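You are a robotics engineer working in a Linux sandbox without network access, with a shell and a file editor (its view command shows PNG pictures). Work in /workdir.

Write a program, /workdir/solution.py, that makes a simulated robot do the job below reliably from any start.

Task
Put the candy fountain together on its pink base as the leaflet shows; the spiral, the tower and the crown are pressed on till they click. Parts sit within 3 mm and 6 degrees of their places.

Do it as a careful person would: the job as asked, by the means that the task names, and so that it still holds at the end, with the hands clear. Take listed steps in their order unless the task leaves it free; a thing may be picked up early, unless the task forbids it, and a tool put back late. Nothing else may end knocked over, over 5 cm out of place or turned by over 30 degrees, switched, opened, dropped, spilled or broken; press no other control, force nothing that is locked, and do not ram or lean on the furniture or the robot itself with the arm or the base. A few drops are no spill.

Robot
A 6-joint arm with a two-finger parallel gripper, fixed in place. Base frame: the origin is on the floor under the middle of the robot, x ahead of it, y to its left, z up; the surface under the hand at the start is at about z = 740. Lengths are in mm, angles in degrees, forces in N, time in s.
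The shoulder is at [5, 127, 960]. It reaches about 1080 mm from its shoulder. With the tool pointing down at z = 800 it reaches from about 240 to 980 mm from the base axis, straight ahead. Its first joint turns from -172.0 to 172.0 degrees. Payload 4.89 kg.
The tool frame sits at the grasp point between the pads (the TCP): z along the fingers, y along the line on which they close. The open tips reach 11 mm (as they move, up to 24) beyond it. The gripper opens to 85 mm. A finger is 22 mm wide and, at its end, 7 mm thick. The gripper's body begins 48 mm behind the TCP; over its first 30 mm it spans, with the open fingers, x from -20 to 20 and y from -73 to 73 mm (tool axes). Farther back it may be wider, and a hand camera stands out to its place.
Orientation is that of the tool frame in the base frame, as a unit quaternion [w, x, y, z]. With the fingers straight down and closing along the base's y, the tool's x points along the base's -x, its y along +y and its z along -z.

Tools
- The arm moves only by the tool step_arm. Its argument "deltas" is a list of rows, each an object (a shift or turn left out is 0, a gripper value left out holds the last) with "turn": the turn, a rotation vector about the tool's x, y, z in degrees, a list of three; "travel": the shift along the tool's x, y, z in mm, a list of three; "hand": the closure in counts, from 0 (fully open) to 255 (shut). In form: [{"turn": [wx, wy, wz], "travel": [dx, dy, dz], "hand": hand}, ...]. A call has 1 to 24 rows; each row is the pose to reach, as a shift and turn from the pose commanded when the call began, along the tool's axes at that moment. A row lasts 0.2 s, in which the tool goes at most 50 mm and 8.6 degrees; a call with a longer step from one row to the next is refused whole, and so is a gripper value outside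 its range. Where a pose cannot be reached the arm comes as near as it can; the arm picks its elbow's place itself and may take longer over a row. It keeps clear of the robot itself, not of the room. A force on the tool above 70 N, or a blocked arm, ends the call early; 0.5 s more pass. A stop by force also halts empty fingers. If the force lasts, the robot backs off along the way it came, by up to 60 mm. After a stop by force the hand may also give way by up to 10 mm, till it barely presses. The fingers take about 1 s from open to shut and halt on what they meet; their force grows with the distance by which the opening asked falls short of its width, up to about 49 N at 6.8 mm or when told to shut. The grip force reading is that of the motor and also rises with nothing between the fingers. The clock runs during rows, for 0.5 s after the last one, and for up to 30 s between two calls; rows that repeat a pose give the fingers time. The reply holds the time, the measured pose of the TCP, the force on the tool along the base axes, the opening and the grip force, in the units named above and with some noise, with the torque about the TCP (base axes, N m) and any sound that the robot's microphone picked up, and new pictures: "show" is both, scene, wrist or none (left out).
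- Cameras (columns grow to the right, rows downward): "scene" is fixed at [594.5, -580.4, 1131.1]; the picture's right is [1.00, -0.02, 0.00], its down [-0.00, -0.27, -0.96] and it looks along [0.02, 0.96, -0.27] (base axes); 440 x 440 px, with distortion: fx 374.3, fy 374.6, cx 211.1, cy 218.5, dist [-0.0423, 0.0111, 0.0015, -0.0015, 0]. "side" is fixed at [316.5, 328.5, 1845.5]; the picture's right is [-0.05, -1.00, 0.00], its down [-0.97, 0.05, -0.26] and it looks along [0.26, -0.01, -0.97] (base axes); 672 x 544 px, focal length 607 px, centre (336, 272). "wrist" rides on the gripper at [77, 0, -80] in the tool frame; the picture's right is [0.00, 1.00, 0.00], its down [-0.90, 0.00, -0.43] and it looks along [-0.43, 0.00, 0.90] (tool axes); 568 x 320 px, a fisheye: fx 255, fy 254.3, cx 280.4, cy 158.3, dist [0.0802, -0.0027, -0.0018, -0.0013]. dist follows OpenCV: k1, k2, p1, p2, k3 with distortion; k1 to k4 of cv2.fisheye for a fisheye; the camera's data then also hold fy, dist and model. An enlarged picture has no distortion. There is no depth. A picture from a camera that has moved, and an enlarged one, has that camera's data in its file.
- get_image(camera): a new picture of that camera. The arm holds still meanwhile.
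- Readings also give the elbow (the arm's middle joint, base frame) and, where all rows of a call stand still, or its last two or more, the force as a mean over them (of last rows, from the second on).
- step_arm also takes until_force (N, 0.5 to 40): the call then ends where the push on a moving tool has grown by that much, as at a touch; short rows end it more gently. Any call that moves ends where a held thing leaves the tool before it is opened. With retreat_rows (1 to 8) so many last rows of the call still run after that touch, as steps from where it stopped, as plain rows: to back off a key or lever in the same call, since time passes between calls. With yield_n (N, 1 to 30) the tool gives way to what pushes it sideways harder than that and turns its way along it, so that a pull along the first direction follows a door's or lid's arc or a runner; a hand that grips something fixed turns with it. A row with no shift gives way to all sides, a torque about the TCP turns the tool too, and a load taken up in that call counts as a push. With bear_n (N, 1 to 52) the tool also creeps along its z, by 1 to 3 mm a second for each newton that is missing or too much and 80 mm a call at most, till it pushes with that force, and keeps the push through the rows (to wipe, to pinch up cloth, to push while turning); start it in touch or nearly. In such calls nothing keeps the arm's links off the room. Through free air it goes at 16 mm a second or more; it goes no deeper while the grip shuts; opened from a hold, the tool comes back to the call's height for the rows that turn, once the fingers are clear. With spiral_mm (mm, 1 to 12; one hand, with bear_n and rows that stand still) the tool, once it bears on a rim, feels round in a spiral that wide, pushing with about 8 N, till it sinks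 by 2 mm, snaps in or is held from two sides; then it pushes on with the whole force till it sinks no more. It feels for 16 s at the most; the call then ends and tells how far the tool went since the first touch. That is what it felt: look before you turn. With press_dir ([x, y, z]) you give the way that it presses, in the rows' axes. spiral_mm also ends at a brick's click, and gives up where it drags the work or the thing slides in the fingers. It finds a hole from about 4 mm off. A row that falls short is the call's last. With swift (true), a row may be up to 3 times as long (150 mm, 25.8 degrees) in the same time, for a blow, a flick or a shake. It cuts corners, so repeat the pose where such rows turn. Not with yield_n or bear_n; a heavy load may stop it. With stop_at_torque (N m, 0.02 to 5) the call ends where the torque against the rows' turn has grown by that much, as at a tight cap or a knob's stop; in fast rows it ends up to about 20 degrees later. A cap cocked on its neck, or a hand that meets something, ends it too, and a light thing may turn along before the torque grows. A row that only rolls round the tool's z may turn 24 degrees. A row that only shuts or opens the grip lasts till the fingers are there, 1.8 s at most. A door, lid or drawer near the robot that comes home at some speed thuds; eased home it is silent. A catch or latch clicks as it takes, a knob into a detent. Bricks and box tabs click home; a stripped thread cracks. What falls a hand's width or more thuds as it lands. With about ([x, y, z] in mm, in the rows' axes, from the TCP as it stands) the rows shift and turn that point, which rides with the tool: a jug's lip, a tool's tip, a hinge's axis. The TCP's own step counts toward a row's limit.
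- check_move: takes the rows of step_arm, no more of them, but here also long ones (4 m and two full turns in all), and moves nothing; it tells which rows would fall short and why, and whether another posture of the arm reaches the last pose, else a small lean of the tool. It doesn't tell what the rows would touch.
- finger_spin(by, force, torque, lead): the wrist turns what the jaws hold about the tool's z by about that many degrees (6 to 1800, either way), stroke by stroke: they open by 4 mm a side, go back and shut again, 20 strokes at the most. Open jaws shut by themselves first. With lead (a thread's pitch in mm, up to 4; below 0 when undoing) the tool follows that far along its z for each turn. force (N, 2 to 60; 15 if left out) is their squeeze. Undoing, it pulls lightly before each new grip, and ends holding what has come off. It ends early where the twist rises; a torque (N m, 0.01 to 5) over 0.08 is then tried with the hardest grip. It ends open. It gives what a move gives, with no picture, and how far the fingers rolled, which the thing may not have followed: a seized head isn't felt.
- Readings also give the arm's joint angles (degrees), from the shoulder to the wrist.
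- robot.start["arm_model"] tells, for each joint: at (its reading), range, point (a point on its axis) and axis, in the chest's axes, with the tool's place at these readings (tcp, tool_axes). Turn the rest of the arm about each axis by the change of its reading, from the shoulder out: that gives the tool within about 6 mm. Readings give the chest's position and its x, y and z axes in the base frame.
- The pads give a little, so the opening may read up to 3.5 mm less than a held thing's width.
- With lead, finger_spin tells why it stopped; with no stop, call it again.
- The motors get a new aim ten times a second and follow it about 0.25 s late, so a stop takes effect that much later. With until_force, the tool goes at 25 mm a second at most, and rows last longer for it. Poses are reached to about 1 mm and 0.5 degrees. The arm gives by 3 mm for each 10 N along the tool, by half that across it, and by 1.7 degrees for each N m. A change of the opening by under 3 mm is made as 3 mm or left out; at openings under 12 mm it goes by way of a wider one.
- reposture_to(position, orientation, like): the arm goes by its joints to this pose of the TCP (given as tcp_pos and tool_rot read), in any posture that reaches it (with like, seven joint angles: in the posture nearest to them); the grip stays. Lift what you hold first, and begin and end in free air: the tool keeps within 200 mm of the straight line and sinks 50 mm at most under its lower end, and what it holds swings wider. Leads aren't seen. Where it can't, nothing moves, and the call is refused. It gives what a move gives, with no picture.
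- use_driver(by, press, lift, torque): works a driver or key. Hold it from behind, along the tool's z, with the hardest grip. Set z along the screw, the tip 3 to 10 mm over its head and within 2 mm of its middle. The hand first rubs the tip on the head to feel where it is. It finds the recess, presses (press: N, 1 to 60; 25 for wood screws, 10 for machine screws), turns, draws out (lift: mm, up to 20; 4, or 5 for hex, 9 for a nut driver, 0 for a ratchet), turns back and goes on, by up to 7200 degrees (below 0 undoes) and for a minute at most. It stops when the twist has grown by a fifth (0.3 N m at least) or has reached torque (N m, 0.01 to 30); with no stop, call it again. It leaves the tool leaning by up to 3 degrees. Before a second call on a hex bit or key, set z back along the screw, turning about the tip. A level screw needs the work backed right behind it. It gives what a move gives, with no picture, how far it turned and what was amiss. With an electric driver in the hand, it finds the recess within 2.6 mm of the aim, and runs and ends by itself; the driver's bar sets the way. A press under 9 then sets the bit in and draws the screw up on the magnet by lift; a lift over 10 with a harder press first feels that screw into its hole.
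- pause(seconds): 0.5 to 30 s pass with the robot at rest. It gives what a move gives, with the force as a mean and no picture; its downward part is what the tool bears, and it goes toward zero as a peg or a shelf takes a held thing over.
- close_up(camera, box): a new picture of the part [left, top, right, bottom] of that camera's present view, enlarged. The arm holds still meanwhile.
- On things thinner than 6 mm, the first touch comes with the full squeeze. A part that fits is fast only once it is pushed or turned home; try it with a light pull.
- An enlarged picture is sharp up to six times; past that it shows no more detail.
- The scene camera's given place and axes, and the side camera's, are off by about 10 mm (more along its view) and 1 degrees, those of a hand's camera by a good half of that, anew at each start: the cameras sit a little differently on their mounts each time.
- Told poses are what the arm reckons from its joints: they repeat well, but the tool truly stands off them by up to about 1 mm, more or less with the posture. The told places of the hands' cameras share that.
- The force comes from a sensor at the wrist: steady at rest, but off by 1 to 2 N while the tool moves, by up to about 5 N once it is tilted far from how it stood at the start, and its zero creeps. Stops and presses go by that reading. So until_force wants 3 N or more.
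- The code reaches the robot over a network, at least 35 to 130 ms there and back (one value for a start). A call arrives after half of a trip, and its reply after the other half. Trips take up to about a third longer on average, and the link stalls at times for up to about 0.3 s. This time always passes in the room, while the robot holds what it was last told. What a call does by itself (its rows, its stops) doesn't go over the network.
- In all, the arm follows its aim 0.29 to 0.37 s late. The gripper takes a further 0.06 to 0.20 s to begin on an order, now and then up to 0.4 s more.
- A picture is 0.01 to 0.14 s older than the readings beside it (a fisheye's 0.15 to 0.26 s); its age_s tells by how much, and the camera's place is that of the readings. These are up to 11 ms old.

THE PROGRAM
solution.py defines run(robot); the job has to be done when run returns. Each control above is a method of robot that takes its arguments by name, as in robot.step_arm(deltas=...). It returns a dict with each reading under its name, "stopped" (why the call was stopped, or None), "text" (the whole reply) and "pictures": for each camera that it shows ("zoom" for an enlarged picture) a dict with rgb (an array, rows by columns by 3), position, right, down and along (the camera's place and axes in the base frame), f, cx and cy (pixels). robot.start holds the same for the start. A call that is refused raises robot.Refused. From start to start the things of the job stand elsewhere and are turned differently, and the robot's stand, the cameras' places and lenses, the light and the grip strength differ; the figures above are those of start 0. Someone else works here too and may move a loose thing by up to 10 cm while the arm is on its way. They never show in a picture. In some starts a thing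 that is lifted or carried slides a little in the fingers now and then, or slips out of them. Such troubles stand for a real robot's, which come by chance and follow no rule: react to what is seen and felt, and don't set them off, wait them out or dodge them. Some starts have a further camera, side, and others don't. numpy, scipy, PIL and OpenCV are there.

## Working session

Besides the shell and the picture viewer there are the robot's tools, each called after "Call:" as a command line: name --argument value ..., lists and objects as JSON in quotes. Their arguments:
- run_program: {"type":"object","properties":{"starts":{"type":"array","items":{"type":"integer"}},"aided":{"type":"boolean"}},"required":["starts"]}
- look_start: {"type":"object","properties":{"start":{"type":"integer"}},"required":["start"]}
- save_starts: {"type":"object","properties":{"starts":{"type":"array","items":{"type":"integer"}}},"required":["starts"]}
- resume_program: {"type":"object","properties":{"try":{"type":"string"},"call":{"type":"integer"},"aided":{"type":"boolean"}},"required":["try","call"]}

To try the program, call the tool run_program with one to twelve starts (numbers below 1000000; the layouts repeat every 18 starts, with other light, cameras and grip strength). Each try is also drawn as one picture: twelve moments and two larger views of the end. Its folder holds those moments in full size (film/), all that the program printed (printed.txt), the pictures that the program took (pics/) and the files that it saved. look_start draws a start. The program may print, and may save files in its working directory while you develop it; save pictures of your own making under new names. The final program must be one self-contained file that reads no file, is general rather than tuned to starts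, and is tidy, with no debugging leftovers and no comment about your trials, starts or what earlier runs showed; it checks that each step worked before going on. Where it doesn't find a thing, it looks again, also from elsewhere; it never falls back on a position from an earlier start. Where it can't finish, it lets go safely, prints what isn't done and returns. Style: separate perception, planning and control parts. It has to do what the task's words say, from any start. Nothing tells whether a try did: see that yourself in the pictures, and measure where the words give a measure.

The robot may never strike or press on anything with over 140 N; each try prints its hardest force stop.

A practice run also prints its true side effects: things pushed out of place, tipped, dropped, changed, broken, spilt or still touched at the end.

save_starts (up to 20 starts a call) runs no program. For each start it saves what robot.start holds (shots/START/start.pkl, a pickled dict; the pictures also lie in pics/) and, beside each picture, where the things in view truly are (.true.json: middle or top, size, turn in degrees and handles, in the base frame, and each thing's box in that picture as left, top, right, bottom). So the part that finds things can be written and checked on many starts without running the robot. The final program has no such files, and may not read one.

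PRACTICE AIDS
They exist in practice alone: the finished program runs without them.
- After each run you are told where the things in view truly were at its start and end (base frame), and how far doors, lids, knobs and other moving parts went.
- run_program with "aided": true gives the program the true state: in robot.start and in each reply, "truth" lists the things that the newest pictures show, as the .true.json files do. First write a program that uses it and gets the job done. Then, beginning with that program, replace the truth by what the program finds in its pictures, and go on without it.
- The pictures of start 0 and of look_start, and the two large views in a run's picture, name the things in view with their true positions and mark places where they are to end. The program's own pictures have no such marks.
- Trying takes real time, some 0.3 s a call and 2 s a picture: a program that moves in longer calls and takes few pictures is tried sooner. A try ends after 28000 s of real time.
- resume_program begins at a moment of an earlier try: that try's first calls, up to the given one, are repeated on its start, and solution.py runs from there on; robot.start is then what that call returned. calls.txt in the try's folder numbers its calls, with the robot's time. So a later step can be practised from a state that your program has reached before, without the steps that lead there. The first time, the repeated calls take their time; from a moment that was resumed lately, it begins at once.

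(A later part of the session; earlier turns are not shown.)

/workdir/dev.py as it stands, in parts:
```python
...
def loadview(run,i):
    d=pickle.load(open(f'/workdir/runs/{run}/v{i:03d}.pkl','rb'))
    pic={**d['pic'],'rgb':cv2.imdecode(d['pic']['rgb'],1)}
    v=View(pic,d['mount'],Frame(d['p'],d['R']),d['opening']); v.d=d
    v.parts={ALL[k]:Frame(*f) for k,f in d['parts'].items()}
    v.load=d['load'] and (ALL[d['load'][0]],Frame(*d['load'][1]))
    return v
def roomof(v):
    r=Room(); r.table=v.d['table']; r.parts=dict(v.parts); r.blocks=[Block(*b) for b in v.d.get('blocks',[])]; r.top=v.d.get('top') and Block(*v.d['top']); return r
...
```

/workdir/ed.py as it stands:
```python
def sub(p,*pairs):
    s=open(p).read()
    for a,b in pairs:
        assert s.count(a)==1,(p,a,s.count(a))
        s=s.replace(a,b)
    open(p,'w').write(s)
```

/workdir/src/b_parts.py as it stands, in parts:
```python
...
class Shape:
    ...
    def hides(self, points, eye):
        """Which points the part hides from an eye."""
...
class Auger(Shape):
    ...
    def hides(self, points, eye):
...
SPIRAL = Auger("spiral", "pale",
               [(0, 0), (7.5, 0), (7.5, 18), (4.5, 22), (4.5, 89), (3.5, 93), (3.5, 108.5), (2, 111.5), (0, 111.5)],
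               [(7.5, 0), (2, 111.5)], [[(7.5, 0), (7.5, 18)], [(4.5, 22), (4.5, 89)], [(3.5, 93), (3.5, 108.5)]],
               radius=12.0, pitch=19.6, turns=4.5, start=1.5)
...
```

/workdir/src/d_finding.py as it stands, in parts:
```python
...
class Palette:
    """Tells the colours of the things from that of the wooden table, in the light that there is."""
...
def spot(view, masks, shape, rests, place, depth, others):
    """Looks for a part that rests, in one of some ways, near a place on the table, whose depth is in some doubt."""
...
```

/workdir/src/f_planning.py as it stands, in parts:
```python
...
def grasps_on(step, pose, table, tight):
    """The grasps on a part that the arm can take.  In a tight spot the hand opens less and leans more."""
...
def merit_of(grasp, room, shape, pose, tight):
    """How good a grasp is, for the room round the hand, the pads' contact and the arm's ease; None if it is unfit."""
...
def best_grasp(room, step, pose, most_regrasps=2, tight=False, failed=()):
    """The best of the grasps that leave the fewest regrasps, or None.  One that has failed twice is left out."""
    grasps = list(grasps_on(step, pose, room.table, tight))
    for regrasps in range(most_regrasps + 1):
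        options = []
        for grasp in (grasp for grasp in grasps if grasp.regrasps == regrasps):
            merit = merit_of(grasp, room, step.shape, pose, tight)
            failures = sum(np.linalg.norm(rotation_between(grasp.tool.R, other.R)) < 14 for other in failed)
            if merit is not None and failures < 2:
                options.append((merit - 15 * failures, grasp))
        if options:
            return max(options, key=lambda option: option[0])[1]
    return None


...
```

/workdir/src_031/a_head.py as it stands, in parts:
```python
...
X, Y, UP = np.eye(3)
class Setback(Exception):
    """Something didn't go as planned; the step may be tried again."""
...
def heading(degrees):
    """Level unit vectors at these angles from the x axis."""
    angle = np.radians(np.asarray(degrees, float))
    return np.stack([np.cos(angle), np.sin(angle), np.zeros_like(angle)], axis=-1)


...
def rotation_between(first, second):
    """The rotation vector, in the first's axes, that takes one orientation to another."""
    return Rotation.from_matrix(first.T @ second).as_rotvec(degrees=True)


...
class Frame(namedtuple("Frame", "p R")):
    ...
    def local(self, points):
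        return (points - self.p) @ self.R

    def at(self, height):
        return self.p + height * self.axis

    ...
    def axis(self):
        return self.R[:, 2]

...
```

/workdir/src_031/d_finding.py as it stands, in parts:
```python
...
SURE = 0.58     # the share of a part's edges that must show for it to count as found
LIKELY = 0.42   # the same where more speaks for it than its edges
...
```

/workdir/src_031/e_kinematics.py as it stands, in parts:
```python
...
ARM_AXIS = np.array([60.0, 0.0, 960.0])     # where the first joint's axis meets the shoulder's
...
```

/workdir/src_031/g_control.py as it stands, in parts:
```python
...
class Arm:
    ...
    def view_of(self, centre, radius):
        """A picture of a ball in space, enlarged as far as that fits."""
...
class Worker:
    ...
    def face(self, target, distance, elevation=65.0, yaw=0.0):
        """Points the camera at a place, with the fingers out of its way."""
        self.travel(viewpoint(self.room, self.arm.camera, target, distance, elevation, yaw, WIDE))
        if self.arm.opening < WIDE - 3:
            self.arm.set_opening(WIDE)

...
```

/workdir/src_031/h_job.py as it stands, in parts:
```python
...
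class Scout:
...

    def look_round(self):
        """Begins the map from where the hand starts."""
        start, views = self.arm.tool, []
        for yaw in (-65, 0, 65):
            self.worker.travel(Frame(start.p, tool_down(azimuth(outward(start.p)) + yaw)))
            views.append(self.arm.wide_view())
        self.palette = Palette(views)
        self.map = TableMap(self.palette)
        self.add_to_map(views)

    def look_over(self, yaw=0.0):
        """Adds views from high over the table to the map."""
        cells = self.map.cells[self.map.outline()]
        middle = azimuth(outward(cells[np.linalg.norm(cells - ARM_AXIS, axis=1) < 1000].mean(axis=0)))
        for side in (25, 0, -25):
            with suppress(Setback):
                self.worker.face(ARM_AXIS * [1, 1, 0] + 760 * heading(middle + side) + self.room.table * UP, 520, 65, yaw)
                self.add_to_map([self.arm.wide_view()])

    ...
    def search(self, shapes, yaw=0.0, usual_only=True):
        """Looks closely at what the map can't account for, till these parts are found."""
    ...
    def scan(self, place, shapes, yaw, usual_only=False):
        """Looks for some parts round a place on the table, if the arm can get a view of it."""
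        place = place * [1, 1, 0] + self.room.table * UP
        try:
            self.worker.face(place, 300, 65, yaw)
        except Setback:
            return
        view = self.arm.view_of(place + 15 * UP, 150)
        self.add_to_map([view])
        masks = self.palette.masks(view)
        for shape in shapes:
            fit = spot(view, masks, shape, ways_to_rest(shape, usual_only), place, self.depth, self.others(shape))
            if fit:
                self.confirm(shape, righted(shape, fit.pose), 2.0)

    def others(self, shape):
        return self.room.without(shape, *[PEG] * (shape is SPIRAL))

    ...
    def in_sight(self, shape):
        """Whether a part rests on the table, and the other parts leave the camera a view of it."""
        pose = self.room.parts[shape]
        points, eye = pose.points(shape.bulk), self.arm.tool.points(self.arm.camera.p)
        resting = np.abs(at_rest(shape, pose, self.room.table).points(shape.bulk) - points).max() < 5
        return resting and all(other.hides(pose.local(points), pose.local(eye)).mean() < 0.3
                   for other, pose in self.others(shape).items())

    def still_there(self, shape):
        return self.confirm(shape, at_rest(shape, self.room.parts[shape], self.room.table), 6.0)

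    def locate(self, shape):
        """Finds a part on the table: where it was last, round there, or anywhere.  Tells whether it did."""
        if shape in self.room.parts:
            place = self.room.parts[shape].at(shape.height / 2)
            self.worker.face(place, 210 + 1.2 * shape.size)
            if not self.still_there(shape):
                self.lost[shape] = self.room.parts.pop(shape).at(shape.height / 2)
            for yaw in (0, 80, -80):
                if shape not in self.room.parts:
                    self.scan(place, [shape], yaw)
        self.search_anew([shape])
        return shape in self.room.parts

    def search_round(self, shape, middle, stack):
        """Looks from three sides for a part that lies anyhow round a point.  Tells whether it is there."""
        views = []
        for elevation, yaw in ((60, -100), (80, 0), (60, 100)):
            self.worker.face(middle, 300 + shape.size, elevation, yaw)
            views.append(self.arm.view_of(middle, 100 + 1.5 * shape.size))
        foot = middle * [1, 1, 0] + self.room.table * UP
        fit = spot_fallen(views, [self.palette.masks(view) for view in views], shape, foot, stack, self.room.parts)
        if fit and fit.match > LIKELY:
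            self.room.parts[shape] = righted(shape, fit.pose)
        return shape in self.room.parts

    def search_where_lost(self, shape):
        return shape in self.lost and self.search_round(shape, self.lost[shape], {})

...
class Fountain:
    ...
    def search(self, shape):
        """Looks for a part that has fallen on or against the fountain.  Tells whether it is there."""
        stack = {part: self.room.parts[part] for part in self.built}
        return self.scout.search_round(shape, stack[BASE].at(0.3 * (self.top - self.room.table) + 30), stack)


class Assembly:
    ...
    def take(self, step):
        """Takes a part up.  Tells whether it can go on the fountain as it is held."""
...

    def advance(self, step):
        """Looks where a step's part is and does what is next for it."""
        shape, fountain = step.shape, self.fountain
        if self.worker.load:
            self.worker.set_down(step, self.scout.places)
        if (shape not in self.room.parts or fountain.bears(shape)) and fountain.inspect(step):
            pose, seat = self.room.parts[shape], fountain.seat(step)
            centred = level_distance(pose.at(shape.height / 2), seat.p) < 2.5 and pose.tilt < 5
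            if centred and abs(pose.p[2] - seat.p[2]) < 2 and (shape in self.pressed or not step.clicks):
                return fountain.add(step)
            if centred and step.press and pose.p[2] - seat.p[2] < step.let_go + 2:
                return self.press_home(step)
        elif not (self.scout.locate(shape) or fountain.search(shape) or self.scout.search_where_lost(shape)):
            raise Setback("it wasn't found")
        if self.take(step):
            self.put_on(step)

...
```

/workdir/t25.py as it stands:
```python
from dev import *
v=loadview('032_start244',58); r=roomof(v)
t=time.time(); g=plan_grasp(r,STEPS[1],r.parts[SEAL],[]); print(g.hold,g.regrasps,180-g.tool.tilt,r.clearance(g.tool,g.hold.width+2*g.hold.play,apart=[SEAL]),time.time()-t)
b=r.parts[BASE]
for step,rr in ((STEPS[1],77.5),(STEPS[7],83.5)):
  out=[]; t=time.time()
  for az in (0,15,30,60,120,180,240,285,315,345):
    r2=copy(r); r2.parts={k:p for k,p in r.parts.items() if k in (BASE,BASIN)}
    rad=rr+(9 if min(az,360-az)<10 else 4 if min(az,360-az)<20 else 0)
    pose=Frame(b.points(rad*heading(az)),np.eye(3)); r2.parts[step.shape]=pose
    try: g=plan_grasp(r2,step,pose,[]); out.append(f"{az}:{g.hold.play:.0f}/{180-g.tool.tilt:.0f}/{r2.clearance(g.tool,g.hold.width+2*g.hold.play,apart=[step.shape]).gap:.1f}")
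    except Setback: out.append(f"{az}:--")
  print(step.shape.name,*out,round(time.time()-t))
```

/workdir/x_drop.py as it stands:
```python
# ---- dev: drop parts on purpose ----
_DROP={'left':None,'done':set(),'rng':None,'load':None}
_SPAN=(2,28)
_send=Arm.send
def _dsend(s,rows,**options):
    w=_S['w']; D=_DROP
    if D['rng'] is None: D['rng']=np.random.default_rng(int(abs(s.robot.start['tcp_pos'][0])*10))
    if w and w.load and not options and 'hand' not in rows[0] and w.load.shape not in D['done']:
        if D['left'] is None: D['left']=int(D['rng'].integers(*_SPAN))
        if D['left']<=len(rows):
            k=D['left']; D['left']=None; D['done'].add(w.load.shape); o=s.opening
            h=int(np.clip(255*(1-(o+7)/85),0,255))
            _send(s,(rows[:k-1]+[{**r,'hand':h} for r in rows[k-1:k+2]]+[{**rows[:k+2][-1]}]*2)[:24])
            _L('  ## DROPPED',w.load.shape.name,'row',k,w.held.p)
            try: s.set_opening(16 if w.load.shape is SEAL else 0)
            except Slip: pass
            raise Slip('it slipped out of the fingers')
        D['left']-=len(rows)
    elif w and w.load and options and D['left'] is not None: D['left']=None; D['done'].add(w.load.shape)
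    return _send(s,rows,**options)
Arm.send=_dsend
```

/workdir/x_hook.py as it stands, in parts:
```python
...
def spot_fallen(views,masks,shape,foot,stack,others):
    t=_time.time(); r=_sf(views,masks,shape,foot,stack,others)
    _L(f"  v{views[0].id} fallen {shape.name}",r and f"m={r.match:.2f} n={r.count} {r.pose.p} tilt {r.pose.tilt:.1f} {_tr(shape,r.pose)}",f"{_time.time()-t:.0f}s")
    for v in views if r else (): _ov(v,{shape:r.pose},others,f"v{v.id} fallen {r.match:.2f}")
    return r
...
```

```bash
cd /workdir && cat > /tmp/e.py <<'E'
from ed import sub
sub('src/f_planning.py',
('''    """The best of the grasps that leave the fewest regrasps, or None.  One that has failed twice is left out."""
    grasps = list(grasps_on(step, pose, room.table, tight))
    for regrasps in range(most_regrasps + 1):
        options = []
        for grasp in (grasp for grasp in grasps if grasp.regrasps == regrasps):
            merit = merit_of(grasp, room, step.shape, pose, tight)
            failures = sum(np.linalg.norm(rotation_between(grasp.tool.R, other.R)) < 14 for other in failed)
            if merit is not None and failures < 2:
                options.append((merit - 15 * failures, grasp))
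        if options:
            return max(options, key=lambda option: option[0])[1]
    return None
''','''    """The best grasp, or None.  Few regrasps count most, but for a tight spot.  None is tried more than twice."""
    grasps, options = list(grasps_on(step, pose, room.table, tight)), []
    for regrasps in range(most_regrasps + 1):
        for grasp in (grasp for grasp in grasps if grasp.regrasps == regrasps):
            merit = merit_of(grasp, room, step.shape, pose, tight)
            failures = sum(np.linalg.norm(rotation_between(grasp.tool.R, other.R)) < 14 for other in failed)
            if merit is not None and failures < 2:
                options.append((merit - 15 * failures - 10 * regrasps, grasp))
        if options and not tight:
            break
    return max(options, key=lambda option: option[0])[1] if options else None
'''))
E
PYTHONPATH=. python3 /tmp/e.py && python3 t25.py
```

```text
Hold(width=20, band=(0, 9), low=-8, play=6.0, ask=16.0, aside=0.0) 1 15.045467209618351 Clearance(ease=48.2025606404068, gap=np.float64(5.7422249756908315), low=np.float64(2.111622752593348)) 9.024698257446289
seal 0:6/15/9.8 15:6/15/6.6 30:6/15/3.8 60:6/15/3.9 120:6/15/4.0 180:6/15/4.0 240:6/15/3.8 285:6/15/3.8 315:6/15/3.7 345:6/15/6.5 76
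guide 0:7/15/5.5 15:7/60/4.4 30:7/15/9.4 60:7/60/4.1 120:7/60/4.1 180:7/60/4.1 240:7/15/9.3 285:7/15/9.6 315:7/30/14.5 345:7/60/4.4 72
```

```bash
cd /workdir && cat > /tmp/e.py <<'E'
from ed import sub
sub('src/h_job.py',
('''    def look_round(self):
''','''    def faces(self, *outlook):
        """Points the camera at a place.  Tells whether the arm could get a view of it."""
        try:
            self.worker.face(*outlook)
        except Setback:
            return False
        return True

    def look_round(self):
'''),
('''            with suppress(Setback):
                self.worker.face(ARM_AXIS * [1, 1, 0] + 760 * heading(middle + side) + self.room.table * UP, 520, 65, yaw)
''','''            if self.faces(ARM_AXIS * [1, 1, 0] + 760 * heading(middle + side) + self.room.table * UP, 520, 65, yaw):
'''),
('''            with suppress(Setback):
                self.worker.face(base.at(60), *outlook)
''','''            if self.faces(base.at(60), *outlook):
'''),
('''        try:
            self.worker.face(place, 300, 65, yaw)
        except Setback:
            return
''','''        if not self.faces(place, 300, 65, yaw):
            return
'''),
('''            self.worker.face(place, 210 + 1.2 * shape.size)
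            if not self.still_there(shape):
''','''            if not (self.faces(place, 210 + 1.2 * shape.size) and self.still_there(shape)):
'''),
('''    def search_round(self, shape, middle, stack):
        """Looks from three sides for a part that lies anyhow round a point.  Tells whether it is there."""
        views = []
        for elevation, yaw in ((60, -100), (80, 0), (60, 100)):
            self.worker.face(middle, 300 + shape.size, elevation, yaw)
            views.append(self.arm.view_of(middle, 100 + 1.5 * shape.size))
        foot = middle * [1, 1, 0] + self.room.table * UP
        fit = spot_fallen(views, [self.palette.masks(view) for view in views], shape, foot, stack, self.room.parts)
        if fit and fit.match > LIKELY:
''','''    def search_round(self, shape, middle, stack):
        """Looks from three sides for a part that lies anyhow round a point.  Tells whether its place is known."""
        views = [self.arm.view_of(middle, 100 + 1.5 * shape.size) for outlook in ((60, -100), (80, 0), (60, 100))
                 if self.faces(middle, 300 + shape.size, *outlook)]
        masks, foot = [self.palette.masks(view) for view in views], middle * [1, 1, 0] + self.room.table * UP
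        fit = spot_fallen(views, masks, shape, foot, stack, self.room.parts) if len(views) > 1 else None
        if fit and fit.match > (SURE if shape in self.room.parts else LIKELY):
'''),
('''        return resting and all(other.hides(pose.local(points), pose.local(eye)).mean() < 0.3
                   for other, pose in self.others(shape).items())
''','''        return resting and all(other.hides(place.local(points), place.local(eye)).mean() < 0.3
                               for other, place in self.others(shape).items())
'''),
('''        elif not (self.scout.locate(shape) or fountain.search(shape) or self.scout.search_where_lost(shape)):
            raise Setback("it wasn't found")
        if self.take(step):
''','''        else:
            self.find(shape)
        if self.take(step):
'''),
('''    def advance(self, step):
''','''    def find(self, shape):
        """Finds a part that is not on the fountain's axis.  One that is hard to take may be leaning on something."""
        if not self.scout.locate(shape):
            if not (self.fountain.search(shape) or self.scout.search_where_lost(shape)):
                raise Setback("it wasn't found")
        elif len(self.failed) > 1:
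            self.scout.search_round(shape, self.room.parts[shape].at(shape.height / 2), {})

    def advance(self, step):
'''))
E
PYTHONPATH=. python3 /tmp/e.py && python3 build.py x_hook.py x_drop.py && python3 - <<'E'
from dev import *
# how long does a free search take for the long parts, and what does it give for the leaning spiral?
run='032_start245'; V=[loadview(run,i) for i in (64,66,67)]; pal=Palette([loadview(run,j) for j in (1,2,3)]); r=roomof(V[1])
m=r.parts[SPIRAL].at(55); t=time.time()
f=spot_fallen(V,[pal.masks(v) for v in V],SPIRAL,m*[1,1,0]+r.table*UP,{},r.parts); tr=V[1].d['truth']['spiral feeder']
print(f.match,f.count,f.pose.at(SPIRAL.height/2)-tr['centre'],f.pose.tilt,tr['tilt'],time.time()-t)
E
```

```text
2133 lines
0.8097992778846119 589 [ 0.33 -0.41  1.23] 78.76568290270856 79 31.477309465408325
```

Call:
run_program --starts '[244,245,246,325,326,327,328,329]' --aided true

```text
start 244: the program ran to its end; ended at 998 s after 540 calls; force stops 0; side effects: none; picture: runs/033_start244/film.png
truly, at the start (base frame, mm): fountain base middle [487.0, 451.0, 787.0], turned -135.0 degrees; fountain basin middle [343.0, 312.0, 758.0], turned -152.0 degrees; spindle seal middle [298.0, 635.0, 744.0], turned 145.0 degrees; large tier middle [648.0, 300.0, 756.0], turned 58.0 degrees; medium tier middle [712.0, 147.0, 754.0], turned 66.0 degrees; small tier middle [479.0, 202.0, 753.0], turned 95.0 degrees; spiral guide middle [611.0, 97.0, 748.0], turned 54.0 degrees; spiral feeder middle [268.0, 459.0, 808.0], turned -32.0 degrees; fountain tower middle [444.0, 749.0, 765.0], turned -142.0 degrees; fountain crown middle [670.0, -5.0, 756.0], turned 130.0 degrees; drying peg middle [268.0, 459.0, 753.0], turned -32.0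 degrees
truly, at the end (base frame, mm): fountain base middle [487.0, 451.0, 787.0], turned -135.0 degrees; fountain basin middle [491.0, 448.0, 810.0], turned -147.0 degrees; spindle seal middle [490.0, 448.0, 813.0], turned -55.0 degrees; large tier middle [491.0, 448.0, 841.0], turned 86.0 degrees; medium tier middle [491.0, 448.0, 869.0], turned 110.0 degrees; small tier middle [491.0, 448.0, 894.0], turned 123.0 degrees; spiral guide middle [491.0, 448.0, 924.0], turned 87.0 degrees; spiral feeder middle [490.0, 448.0, 873.0], turned 87.0 degrees; fountain tower middle [491.0, 448.0, 859.0], turned -54.0 degrees; fountain crown middle [491.0, 448.0, 930.0], turned -81.0 degrees; drying peg middle [268.0, 459.0, 753.0], turned -32.0 degrees; leaflet middle [726.0, 563.0, 873.0], turned -45.0 degrees
Basin: it slipped out of the fingers.
Seal: it slipped out of the fingers.
Spiral: it slipped out of the fingers.
Tower: it slipped out of the fingers.
Large tier: it slipped out of the fingers.
Medium tier: it slipped out of the fingers.
Small tier: it slipped out of the fingers.
Guide: it slipped out of the fingers.
Guide: it slipped out of the fingers.
Crown: it slipped out of the fingers.
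The fountain is put together.

start 245: the program ran to its end; ended at 1217 s after 623 calls; force stops 0; side effects: none; picture: runs/033_start245/film.png
truly, at the start (base frame, mm): fountain base middle [574.0, 507.0, 787.0], turned -47.0 degrees; fountain basin middle [380.0, 584.0, 758.0], turned -165.0 degrees; spindle seal middle [229.0, 641.0, 744.0], turned 126.0 degrees; large tier middle [791.0, 431.0, 756.0], turned -29.0 degrees; medium tier middle [649.0, 358.0, 754.0], turned -36.0 degrees; small tier middle [803.0, 152.0, 753.0], turned -155.0 degrees; spiral guide middle [486.0, 401.0, 748.0], turned 58.0 degrees; spiral feeder middle [311.0, 743.0, 808.0], turned -44.0 degrees; fountain tower middle [315.0, 861.0, 765.0], turned 39.0 degrees; fountain crown middle [876.0, 295.0, 756.0], turned -56.0 degrees
truly, at the end (base frame, mm): fountain base middle [574.0, 507.0, 787.0], turned -47.0 degrees; fountain basin middle [578.0, 511.0, 810.0], turned 136.0 degrees; spindle seal middle [578.0, 510.0, 813.0], turned 101.0 degrees; large tier middle [578.0, 511.0, 841.0], turned -31.0 degrees; medium tier middle [578.0, 511.0, 869.0], turned 67.0 degrees; small tier middle [578.0, 511.0, 894.0], turned -122.0 degrees; spiral guide middle [578.0, 510.0, 924.0], turned -169.0 degrees; spiral feeder middle [577.0, 510.0, 873.0], turned -161.0 degrees; fountain tower middle [578.0, 511.0, 859.0], turned -83.0 degrees; fountain crown middle [578.0, 511.0, 930.0], turned 5.0 degrees; leaflet middle [749.0, 784.0, 873.0], turned -44.0 degrees
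Basin: it slipped out of the fingers.
Seal: it slipped out of the fingers.
Spiral: it slipped out of the fingers.
Spiral: the arm fell short of a pose.
Tower: it slipped out of the fingers.
Tower: it slipped out of the fingers.
Large tier: it slipped out of the fingers.
Medium tier: it slipped out of the fingers.
Medium tier: it slipped out of the fingers.
Small tier: it slipped out of the fingers.
Guide: it slipped out of the fingers.
Guide: it slipped out of the fingers.
Guide: it slipped out of the fingers.
Crown: it slipped out of the fingers.
The fountain is put together.

start 246: the program ran to its end; ended at 1190 s after 630 calls; force stops 0; side effects: none; picture: runs/033_start246/film.png
truly, at the start (base frame, mm): fountain base middle [589.0, 385.0, 787.0], turned -149.0 degrees; fountain basin middle [481.0, 570.0, 758.0], turned -40.0 degrees; spindle seal middle [520.0, 252.0, 744.0], turned -53.0 degrees; large tier middle [764.0, 290.0, 756.0], turned -53.0 degrees; medium tier middle [654.0, 212.0, 754.0], turned -44.0 degrees; small tier middle [795.0, 86.0, 753.0], turned 160.0 degrees; spiral guide middle [699.0, 112.0, 748.0], turned -122.0 degrees; spiral feeder middle [389.0, 674.0, 808.0], turned -26.0 degrees; fountain tower middle [323.0, 449.0, 765.0], turned 111.0 degrees; fountain crown middle [860.0, 172.0, 756.0], turned 129.0 degrees; drying peg middle [389.0, 674.0, 753.0], turned -26.0 degrees
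truly, at the end (base frame, mm): fountain base middle [603.0, 358.0, 787.0], turned -150.0 degrees; fountain basin middle [605.0, 355.0, 810.0], turned -88.0 degrees; spindle seal middle [606.0, 355.0, 813.0], turned -33.0 degrees; large tier middle [605.0, 354.0, 841.0], turned 104.0 degrees; medium tier middle [605.0, 355.0, 869.0], turned -90.0 degrees; small tier middle [606.0, 354.0, 894.0], turned 180.0 degrees; spiral guide middle [605.0, 355.0, 924.0], turned -96.0 degrees; spiral feeder middle [605.0, 354.0, 873.0], turned 31.0 degrees; fountain tower middle [605.0, 355.0, 859.0], turned -42.0 degrees; fountain crown middle [605.0, 355.0, 930.0], turned -179.0 degrees; leaflet middle [851.0, 535.0, 873.0], turned -56.0 degrees
Basin: it slipped out of the fingers.
Basin: it doesn't go down on the fountain.
Seal: it slipped out of the fingers.
Spiral: it slipped out of the fingers.
Large tier: it slipped out of the fingers.
Medium tier: it slipped out of the fingers.
Small tier: it slipped out of the fingers.
Guide: it slipped out of the fingers.
Crown: it slipped out of the fingers.
The fountain is put together.

start 325: the program ran to its end; ended at 853 s after 469 calls; force stops 0; side effects: none; picture: runs/033_start325/film.png
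truly, at the start (base frame, mm): fountain base middle [601.0, 565.0, 787.0], turned 60.0 degrees; fountain basin middle [457.0, 689.0, 758.0], turned -51.0 degrees; spindle seal middle [363.0, 591.0, 744.0], turned -167.0 degrees; large tier middle [750.0, 462.0, 756.0], turned -45.0 degrees; medium tier middle [489.0, 439.0, 754.0], turned 128.0 degrees; small tier middle [701.0, 346.0, 753.0], turned 45.0 degrees; spiral guide middle [638.0, 267.0, 748.0], turned -9.0 degrees; spiral feeder middle [287.0, 748.0, 808.0], turned -46.0 degrees; fountain tower middle [371.0, 521.0, 765.0], turned 170.0 degrees; fountain crown middle [818.0, 181.0, 756.0], turned 63.0 degrees
truly, at the end (base frame, mm): fountain base middle [601.0, 565.0, 787.0], turned 60.0 degrees; fountain basin middle [597.0, 568.0, 810.0], turned -65.0 degrees; spindle seal middle [598.0, 568.0, 813.0], turned 172.0 degrees; large tier middle [597.0, 569.0, 841.0], turned -44.0 degrees; medium tier middle [597.0, 568.0, 869.0], turned 131.0 degrees; small tier middle [597.0, 568.0, 894.0], turned 76.0 degrees; spiral guide middle [597.0, 568.0, 924.0], turned 43.0 degrees; spiral feeder middle [597.0, 568.0, 873.0], turned -77.0 degrees; fountain tower middle [597.0, 568.0, 859.0], turned -2.0 degrees; fountain crown middle [597.0, 568.0, 930.0], turned 69.0 degrees; leaflet middle [866.0, 665.0, 873.0], turned -39.0 degrees
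Basin: it slipped out of the fingers.
Seal: it slipped out of the fingers.
Spiral: it slipped out of the fingers.
Tower: it slipped out of the fingers.
Large tier: it slipped out of the fingers.
Medium tier: it slipped out of the fingers.
Small tier: it slipped out of the fingers.
Guide: it slipped out of the fingers.
Crown: it slipped out of the fingers.
The fountain is put together.

start 326: the program ran to its end; ended at 3667 s after 1091 calls; force stops 0; side effects: none; picture: runs/033_start326/film.png
truly, at the start (base frame, mm): fountain base middle [560.0, 558.0, 787.0], turned -134.0 degrees; fountain basin middle [414.0, 706.0, 758.0], turned -44.0 degrees; spindle seal middle [327.0, 580.0, 744.0], turned -34.0 degrees; large tier middle [892.0, 363.0, 756.0], turned 148.0 degrees; medium tier middle [482.0, 398.0, 754.0], turned 147.0 degrees; small tier middle [658.0, 239.0, 753.0], turned -136.0 degrees; spiral guide middle [752.0, 441.0, 748.0], turned -23.0 degrees; spiral feeder middle [245.0, 740.0, 808.0], turned -38.0 degrees; fountain tower middle [419.0, 902.0, 765.0], turned 144.0 degrees; fountain crown middle [580.0, 319.0, 756.0], turned -93.0 degrees; drying peg middle [245.0, 740.0, 753.0], turned -38.0 degrees
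truly, at the end (base frame, mm): fountain base middle [560.0, 558.0, 787.0], turned -134.0 degrees; fountain basin middle [563.0, 554.0, 810.0], turned -89.0 degrees; spindle seal middle [563.0, 555.0, 813.0], turned -52.0 degrees; large tier middle [892.0, 363.0, 756.0], turned 148.0 degrees; medium tier middle [482.0, 398.0, 754.0], turned 147.0 degrees; small tier middle [658.0, 239.0, 753.0], turned -136.0 degrees; spiral guide middle [752.0, 441.0, 748.0], turned -23.0 degrees; spiral feeder middle [563.0, 555.0, 873.0], turned 36.0 degrees; fountain tower middle [505.0, 1111.0, 765.0], turned -113.0 degrees; fountain crown middle [580.0, 319.0, 756.0], turned -93.0 degrees; leaflet middle [702.0, 720.0, 873.0], turned -46.0 degrees; drying peg middle [245.0, 739.0, 753.0], turned -38.0 degrees
Basin: it slipped out of the fingers.
Seal: it slipped out of the fingers.
Spiral: it slipped out of the fingers.
Spiral: it wasn't found.
Spiral: it wasn't found.
Spiral: it wasn't found.
Spiral: it wasn't found.
Spiral: it wasn't found.
Tower: it slipped out of the fingers.
Tower: it wasn't found.
Tower: it wasn't found.
Tower: it wasn't found.
Tower: it wasn't found.
Tower: it wasn't found.
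Tower: it wasn't found.
Tower: it wasn't found.
Tower: it wasn't found.
Tower: it wasn't found.
Tower: it wasn't found.
Tower: it wasn't found.
Tower: it wasn't found.
Tower: it wasn't found.
Tower: it wasn't found.
Tower: it wasn't found.
Not done, and not on the fountain: tower, large tier, medium tier, small tier, guide, crown

start 327: the program ran to its end; ended at 1148 s after 603 calls; force stops 0; side effects: none; picture: runs/033_start327/film.png
truly, at the start (base frame, mm): fountain base middle [572.0, 509.0, 787.0], turned -47.0 degrees; fountain basin middle [343.0, 561.0, 758.0], turned -50.0 degrees; spindle seal middle [410.0, 401.0, 744.0], turned 57.0 degrees; large tier middle [703.0, 387.0, 756.0], turned -44.0 degrees; medium tier middle [592.0, 287.0, 754.0], turned -74.0 degrees; small tier middle [781.0, 237.0, 753.0], turned -49.0 degrees; spiral guide middle [648.0, 163.0, 748.0], turned 167.0 degrees; spiral feeder middle [311.0, 752.0, 808.0], turned -44.0 degrees; fountain tower middle [446.0, 788.0, 765.0], turned -154.0 degrees; fountain crown middle [834.0, 316.0, 756.0], turned -27.0 degrees
truly, at the end (base frame, mm): fountain base middle [572.0, 509.0, 787.0], turned -47.0 degrees; fountain basin middle [575.0, 512.0, 810.0], turned -63.0 degrees; spindle seal middle [576.0, 513.0, 813.0], turned 41.0 degrees; large tier middle [576.0, 511.0, 841.0], turned 118.0 degrees; medium tier middle [575.0, 512.0, 869.0], turned -62.0 degrees; small tier middle [574.0, 512.0, 894.0], turned -12.0 degrees; spiral guide middle [575.0, 512.0, 924.0], turned -129.0 degrees; spiral feeder middle [575.0, 512.0, 873.0], turned 19.0 degrees; fountain tower middle [575.0, 512.0, 859.0], turned 24.0 degrees; fountain crown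 middle [575.0, 512.0, 930.0], turned -35.0 degrees; leaflet middle [765.0, 697.0, 873.0], turned -56.0 degrees
Basin: it slipped out of the fingers.
Seal: it slipped out of the fingers.
Spiral: it slipped out of the fingers.
Tower: it is no longer where it was.
Tower: it slipped out of the fingers.
Large tier: it slipped out of the fingers.
Medium tier: it slipped out of the fingers.
Small tier: it slipped out of the fingers.
Guide: it slipped out of the fingers.
Crown: it slipped out of the fingers.
The fountain is put together.

start 328: the program ran to its end; ended at 1859 s after 835 calls; force stops 0; side effects: none; picture: runs/033_start328/film.png
truly, at the start (base frame, mm): fountain base middle [442.0, 394.0, 787.0], turned -165.0 degrees; fountain basin middle [385.0, 605.0, 758.0], turned -45.0 degrees; spindle seal middle [555.0, 676.0, 744.0], turned -149.0 degrees; large tier middle [757.0, 380.0, 756.0], turned -66.0 degrees; medium tier middle [560.0, 267.0, 754.0], turned -140.0 degrees; small tier middle [853.0, 280.0, 753.0], turned 137.0 degrees; spiral guide middle [640.0, 192.0, 748.0], turned -106.0 degrees; spiral feeder middle [222.0, 643.0, 808.0], turned -67.0 degrees; fountain tower middle [278.0, 788.0, 765.0], turned -107.0 degrees; fountain crown middle [621.0, 526.0, 756.0], turned -28.0 degrees
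truly, at the end (base frame, mm): fountain base middle [442.0, 394.0, 787.0], turned -165.0 degrees; fountain basin middle [443.0, 390.0, 810.0], turned -60.0 degrees; spindle seal middle [444.0, 391.0, 813.0], turned -170.0 degrees; large tier middle [442.0, 390.0, 841.0], turned -36.0 degrees; medium tier middle [442.0, 390.0, 869.0], turned -117.0 degrees; small tier middle [442.0, 391.0, 894.0], turned 159.0 degrees; spiral guide middle [443.0, 391.0, 924.0], turned -80.0 degrees; spiral feeder middle [443.0, 390.0, 873.0], turned -118.0 degrees; fountain tower middle [443.0, 390.0, 859.0], turned -4.0 degrees; fountain crown middle [682.0, 588.0, 770.0], turned -152.0 degrees; drying peg middle [222.0, 643.0, 753.0], turned -67.0 degrees
Basin: it slipped out of the fingers.
Seal: it slipped out of the fingers.
Spiral: it slipped out of the fingers.
Tower: it is no longer where it was.
Large tier: it slipped out of the fingers.
Medium tier: it slipped out of the fingers.
Small tier: it slipped out of the fingers.
Guide: it slipped out of the fingers.
Crown: it slipped out of the fingers.
Crown: it is no longer where it was.
Crown: it is no longer where it was.
Crown: the fingers didn't close on it.
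Crown: it is no longer where it was.
Crown: the fingers didn't close on it.
Crown: it is no longer where it was.
Crown: the fingers met something on their way to it.
Crown: the fingers didn't close on it.
Crown: it is no longer where it was.
Crown: it is no longer where it was.
Crown: it is no longer where it was.
Crown: the fingers didn't close on it.
Crown: it is no longer where it was.
Crown: it is no longer where it was.
Crown: the fingers didn't close on it.
Not done, and not on the fountain: crown

start 329: the program ran to its end; ended at 1932 s after 778 calls; force stops 0; side effects: none; picture: runs/033_start329/film.png
truly, at the start (base frame, mm): fountain base middle [585.0, 429.0, 787.0], turned -64.0 degrees; fountain basin middle [458.0, 797.0, 758.0], turned -135.0 degrees; spindle seal middle [403.0, 474.0, 744.0], turned -52.0 degrees; large tier middle [748.0, 343.0, 756.0], turned 145.0 degrees; medium tier middle [654.0, 223.0, 754.0], turned -117.0 degrees; small tier middle [688.0, 593.0, 753.0], turned 50.0 degrees; spiral guide middle [890.0, 257.0, 748.0], turned 124.0 degrees; spiral feeder middle [364.0, 650.0, 808.0], turned -22.0 degrees; fountain tower middle [462.0, 598.0, 765.0], turned 44.0 degrees; fountain crown middle [970.0, 414.0, 756.0], turned 59.0 degrees
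truly, at the end (base frame, mm): fountain base middle [585.0, 429.0, 787.0], turned -64.0 degrees; fountain basin middle [589.0, 431.0, 810.0], turned -139.0 degrees; spindle seal middle [513.0, 406.0, 750.0], turned 52.0 degrees; large tier middle [748.0, 343.0, 756.0], turned 145.0 degrees; medium tier middle [654.0, 223.0, 754.0], turned -117.0 degrees; small tier middle [688.0, 593.0, 753.0], turned 50.0 degrees; spiral guide middle [890.0, 257.0, 748.0], turned 124.0 degrees; spiral feeder middle [364.0, 650.0, 808.0], turned -22.0 degrees; fountain tower middle [432.0, 587.0, 765.0], turned 9.0 degrees; fountain crown middle [970.0, 414.0, 756.0], turned 59.0 degrees
Basin: it is no longer where it was.
Basin: it slipped out of the fingers.
Seal: it slipped out of the fingers.
Seal: it wasn't found.
Seal: it wasn't found.
Seal: it wasn't found.
Seal: it wasn't found.
Seal: it wasn't found.
Seal: it wasn't found.
Seal: it wasn't found.
Seal: it wasn't found.
Seal: it wasn't found.
Seal: it wasn't found.
Seal: it wasn't found.
Seal: it wasn't found.
Seal: it wasn't found.
Seal: it wasn't found.
Seal: it wasn't found.
Not done, and not on the fountain: seal, spiral, tower, large tier, medium tier, small tier, guide, crown
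```

```bash
cd /workdir; sed -n '/DROPPED spiral/,/do tower/p' runs/033_start326/log.txt | grep -v "  arm" | cut -c1-170 | head -40; echo ...; sed -n '/do tower/,$p' runs/033_start326/log.txt | cut -c1-170 | head -44
```

```text
[207   392s]   ## DROPPED spiral row 10 [358.8 674.6 792.2]
[208   394s]   ~truth moved fountain tower [434.0, 924.0, 765.0] -> [455.0, 954.0, 765.0] 90
[208   394s] !! SETBACK in put_on it slipped out of the fingers
[208   394s] recover spiral
[209   395s] locate spiral
[212   399s]   v83 fit_resting spiral m=0.03 n=140 [365.1 672.3 752.1] tilt 0.2  err [ -50.  -191.5   55.8] tt 90
[212   399s]   stands False colour 0.00 wood 1.00
[212   399s] scan [358.5 674.5 807.6]
[214   400s] scan [358.5 674.5 807.6]
[216   406s] scan [358.5 674.5 807.6]
[219   416s] look_over
[225   428s] scan [1050.   70.  740.]
[227   432s] scan [955. -65. 740.]
[229   438s] scan [1055.  -20.  740.]
[231   442s] scan [970. 115. 740.]
[233   447s] scan [470. 985. 740.]
[236   459s] scan [1155.   90.  740.]
[239   472s] scan [650. 975. 740.]
[242   484s] scan [550. 930. 740.]
[244   490s] searched ['spiral'] missing ['spiral']
[250   508s]   v98 fallen spiral m=0.21 n=455 [645.1 604.8 918.1] tilt 172.7 err [ 223.5 -261.7  110.8] tt 90 105s
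[257   560s]   v101 fallen spiral m=0.15 n=564 [465.8 627.2 746.6] tilt 41.7 err [  62.3 -272.1   36.2] tt 90 32s
[257   560s] recover spiral
[257   560s] inspect spiral
[259   595s]   v104 group m=0.77 n=237 shift [ 0.3 -0.1  0.1]
[260   595s]   v105 fit_seated spiral m=0.13 n=164 [561.9 555.3 816.6] tilt 1.1 off along -0.20 across 1.55 z -0.00 err [ 147.7 -308.2  120.3] tt 90
[261   595s]   v106 fit_threaded spiral m=0.14 n=172 [557.6 550.4 817.3] tilt 4.8 off along -4.62 across -1.68 z 0.60 err [ 147.2 -313.6  120.9] tt 90
[261   595s] locate spiral
[261   595s] look_over
[267   605s] scan [1055.   65.  740.]
[269   610s] scan [970.  95. 740.]
[271   614s] scan [470. 985. 740.]
[274   626s] scan [1140.   35.  740.]
[277   638s] scan [1050.  -25.  740.]
[279   643s] scan [1105.  145.  740.]
[281   648s] scan [995. 595. 740.]
[283   655s] scan [740. 605. 740.]
[285   660s] searched ['spiral'] missing ['spiral']
[291   680s]   v118 fallen spiral m=0.22 n=444 [644.6 605.  918.2] tilt 172.9 err [ 223.2 -261.6  110.9] tt 90 106s
[298   731s]   v121 fallen spiral m=0.14 n=581 [466.8 626.4 745.2] tilt 41.2 err [  62.7 -272.7   35.1] tt 90 38s
...
[491  1442s] do tower
[491  1442s] locate tower
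[493  1446s]   v206 fit_resting tower m=0.09 n=195 [473.4 866.2 764.4] tilt 90.0  err [-35.3 -53.2  -0.6] tt 90
[493  1446s]   stands False colour 0.00 wood 0.86
[493  1446s] scan [420.3 901.4 764.9]
[496  1448s]   v208 fit_resting tower m=0.85 n=193 [508.8 917.7 765.2] tilt 89.9  err [ 0.8 -0.6  0.3] tt 90
[496  1448s] take tower
[496  1448s]   grasp w44 play7.0 re2 pitch 105 slant 33 gap 21.3 [446.9 947.7 781.7] 5.8s
[499  1463s]   v209 fit_resting tower m=0.87 n=201 [508.9 918.  764.9] tilt 90.4  err [ 1.2  0.  -0.5] tt 90
[501  1470s]    arm 255 [447.  948.3 781.6] F [ 0.  -1.4 -1. ] o 43.9 
[502  1471s]    arm 255 [447.  948.3 781.6] F [ 0.2 -1.5 -1. ] o 43.9 
[503  1473s]   ~truth moved fountain tower [456.0, 955.0, 764.0] -> [481.0, 1053.0, 765.0] 90
[503  1473s]   ## DROPPED tower row 5 [506.6 891.7 805. ]
[504  1474s]   ~truth moved fountain tower [481.0, 1053.0, 765.0] -> [505.0, 1110.0, 765.0] 90
[504  1474s]    arm 255 [444.6 922.1 821.7] F [ 0. -1. -1.] o 0.0 
[504  1474s] !! SETBACK in take it slipped out of the fingers
[504  1474s] recover tower
[505  1476s]    arm 225 [444.6 922.1 821.7] F [ 0.  -1.1 -1. ] o 10.1 
[505  1476s] locate tower
[508  1483s]   v210 fit_resting tower m=0.04 n=195 [508.  902.6 769.6] tilt 90.0  err [ -52.5 -176.8    4.6] tt 90
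[508  1483s]   stands False colour 0.00 wood 1.00
[508  1483s] scan [453.7 927.7 764.9]
[510  1484s] scan [453.7 927.7 764.9]
[512  1488s] scan [453.7 927.7 764.9]
[514  1493s] look_over
[520  1506s] scan [1055.   70.  740.]
[522  1510s] scan [1025.  -15.  740.]
[524  1515s] scan [980. 120. 740.]
[526  1520s] scan [1155.   90.  740.]
[528  1526s] scan [745. 595. 740.]
[530  1534s] scan [665. 685. 740.]
[532  1540s] scan [830. 525. 740.]
[534  1548s] scan [580. 770. 740.]
[536  1556s] searched ['tower'] missing ['tower']
[542  1574s]   v225 fallen tower m=0.23 n=673 [646.9 666.7 768.4] tilt 94.8 err [ 183.5 -492.6   -1.9] tt 90 32s
[548  1613s]   v228 fallen tower m=0.24 n=499 [ 507.2 1024.3  814.7] tilt 119.9 err [ 24.7 -36.1  17.9] tt 90 85s
[548  1613s] recover tower
[548  1613s] inspect tower
[550  1646s]   v231 group m=0.65 n=342 shift [-0.3  0.   0.2]
[551  1646s]   v232 fit_seated tower m=0.07 n=262 [565.6 554.7 794.8] tilt 0.1 off along 0.99 across -1.05 z 0.00 err [  60.8 -556.3   93.7] tt 90
[552  1646s]   v233 fit_threaded tower m=0.16 n=241 [559.5 556.7 802.2] tilt 10.4 off along -1.25 across -6.52 z 6.37 err [  63.4 -561.6  100.1] tt 90
[552  1646s] locate tower
[552  1646s] look_over
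[558  1656s] scan [1055.   60.  740.]
```

```bash
cd /workdir && sed -n '/DROPPED crown/,$p' runs/033_start328/log.txt | cut -c1-170 | head -40; echo ....; sed -n '/DROPPED seal/,$p' runs/033_start329/log.txt | cut -c1-170 | head -30
```

```text
[434   770s]   ## DROPPED crown row 14 [501.5 434.6 922.2]
[435   771s]    arm 255 [501.8 434.9 961.7] F [-0.4  0.2 -1.5] o 0.0 
[435   771s] !! SETBACK in put_on it slipped out of the fingers
[435   771s] recover crown
[436   772s]    arm 225 [501.8 434.9 961.7] F [-0.5  0.1 -1.3] o 9.9 
[437   774s] inspect crown
[440   778s]   v129 group m=0.63 n=474 shift [ 0.4 -0.2  0.3]
[441   778s]   v130 fit_seated crown m=0.14 n=178 [441.6 392.3 913.6] tilt 0.9 off along 0.24 across 1.69 z -0.00 err [-240.5 -194.9  159.2] tt 132
[442   778s]   v131 fit_threaded crown m=0.22 n=178 [442.4 387.4 913.9] tilt 15.4 off along -5.24 across 0.77 z -0.30 err [-243.8 -199.4  158.9] tt 132
[442   778s] locate crown
[444   780s]   v132 fit_resting crown m=0.00 n=0 [499.2 432.  738.3] tilt 0.0  err [-182.8 -155.   -16. ] tt 132
[444   780s]   stands False colour 0.00 wood 0.00
[444   780s] scan [501.4 434.7 937.7]
[446   784s] scan [501.4 434.7 937.7]
[448   789s] scan [501.4 434.7 937.7]
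[451   799s] look_over
[458   813s] scan [1015.  -40.  740.]
[461   817s]   v140 fit_resting crown m=0.71 n=29 [1070.1  -30.2  758.2] tilt 75.5  err [ 400.8 -625.6   -7.9] tt 132
[461   817s] searched ['crown'] missing []
[461   817s] take crown
[461   817s]   grasp w39 play7.0 re2 pitch 120 slant 44 gap -49.2 [1070.8  -30.7  779.2] 6.8s
[462   825s]   route 9 nodes 0.1s min ease/gap/low [41.5  5.3 72. ] to [1026.7   -1.8  833.8]
[464   830s]   v141 fit_resting crown m=0.31 n=36 [1066.1  -36.4  758.9] tilt 76.0  err [ 397.6 -630.3   -7.3] tt 132
[464   830s]   stands False colour 0.45 wood 0.40
[464   830s] !! SETBACK in take it is no longer where it was
[464   830s] recover crown
[464   830s] locate crown
[467   834s]   v142 fit_resting crown m=0.15 n=27 [1065.6  -22.8  754.1] tilt 76.0  err [ 396.1 -618.5  -12.1] tt 132
[467   834s]   stands False colour 0.83 wood 0.28
[467   834s] scan [1082.8  -38.6  761.9]
[469   836s] scan [1082.8  -38.6  761.9]
[472   840s]   v145 fit_resting crown m=0.64 n=27 [1069.4  -32.5  757.8] tilt 77.9  err [ 400.  -628.2   -8.9] tt 132
[472   840s] take crown
[472   840s]   grasp w39 play7.0 re2 pitch 120 slant 44 gap -49.2 [1070.2  -33.   779.2] 6.2s
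[473   848s]   route 12 nodes 0.1s min ease/gap/low [14.   5.3 72. ] to [1026.8   -3.1  833.8]
[475   854s]   v146 fit_resting crown m=0.63 n=27 [1074.2  -26.6  758.3] tilt 76.1  err [ 402.9 -624.4   -7.9] tt 132
[475   854s]   stands False colour 1.00 wood 0.32
[475   854s] !! SETBACK in take it is no longer where it was
[475   854s] recover crown
[475   854s] locate crown
....
[128   212s]   ## DROPPED seal row 11 [523.9 445.6 876.9]
[129   213s]    arm 207 [524.  445.6 903.3] F [-0.1  0.  -0.2] o 16.5 
[129   213s] !! SETBACK in put_on it slipped out of the fingers
[129   213s] recover seal
[130   213s]   v56 fit_held seal m=0.06 n=42 [523.9 445.5 876.9] tilt 0.2 slid [ 0.  -0.1 -0. ] 0.1deg err [ 10.9  39.5 131.4] tt 104
[132   216s] inspect seal
[135   219s]   v57 group m=0.82 n=195 shift [0.2 0.1 0.1]
[136   219s]   v58 fit_seated seal m=0.27 n=53 [589.1 430.6 809.2] tilt 0.5 off along -0.24 across 0.42 z -0.00 err [76.1 24.6 63.7] tt 104
[137   219s]   v59 fit_threaded seal m=0.50 n=57 [585.8 428.1 810.4] tilt 9.0 off along -5.10 across 0.60 z 1.11 err [72.3 21.6 64.8] tt 104
[137   219s] locate seal
[139   221s]   v60 fit_resting seal m=0.16 n=17 [528.5 446.3 742.4] tilt 0.0  err [15.5 40.3 -3.1] tt 104
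[139   221s]   stands False colour 0.00 wood 0.94
[139   221s] scan [523.9 445.6 881.4]
[142   223s]   v62 fit_resting seal m=0.56 n=39 [517.4 403.7 751.1] tilt 91.1  err [0.8 0.4 1. ] tt 104
[142   223s]   stands False colour 0.96 wood 0.66
[142   223s] scan [523.9 445.6 881.4]
[144   230s] scan [523.9 445.6 881.4]
[147   240s] look_over
[154   255s] scan [460. 535. 740.]
[156   260s] scan [425. 675. 740.]
[158   264s] scan [1125.  -10.  740.]
[161   275s] scan [1130.   80.  740.]
[163   278s] scan [1095.  -95.  740.]
[165   282s] scan [1035.   35.  740.]
[167   286s] scan [485. 285. 740.]
[169   294s] scan [340. 435. 740.]
[171   299s] searched ['seal'] missing ['seal']
[178   320s]   v76 fallen seal None 3s
[185   344s]   v79 fallen seal None 9s
[185   344s] recover seal
```

```bash
cd /workdir && ls runs/033_start326/map* | head -30 | tr '\n' ' '; python3 - <<'E'
import cv2,glob,numpy as np
a=sorted(glob.glob('runs/033_start326/map*.png')); b=sorted(glob.glob('runs/033_start328/map*.png'))
crop=lambda f: cv2.resize(cv2.imread(f)[20:340,20:380],None,fx=1.4,fy=1.4,interpolation=cv2.INTER_NEAREST)
cv2.imwrite('view/a.png',np.hstack([crop(a[2]),crop(a[9]),crop(b[2])]))
E
```

```text
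runs/033_start326/map01.png runs/033_start326/map02.png runs/033_start326/map03.png runs/033_start326/map04.png runs/033_start326/map05.png runs/033_start326/map06.png runs/033_start326/map07.png runs/033_start326/map08.png runs/033_start326/map09.png runs/033_start326/map10.png runs/033_start326/map11.png runs/033_start326/map12.png runs/033_start326/map13.png runs/033_start326/map14.png runs/033_start326/map15.png runs/033_start326/map16.png runs/033_start326/map17.png runs/033_start326/map18.png runs/033_start326/map19.png runs/033_start326/map20.png runs/033_start326/map21.png runs/033_start326/map22.png runs/033_start326/map23.png runs/033_start326/map24.png 
```

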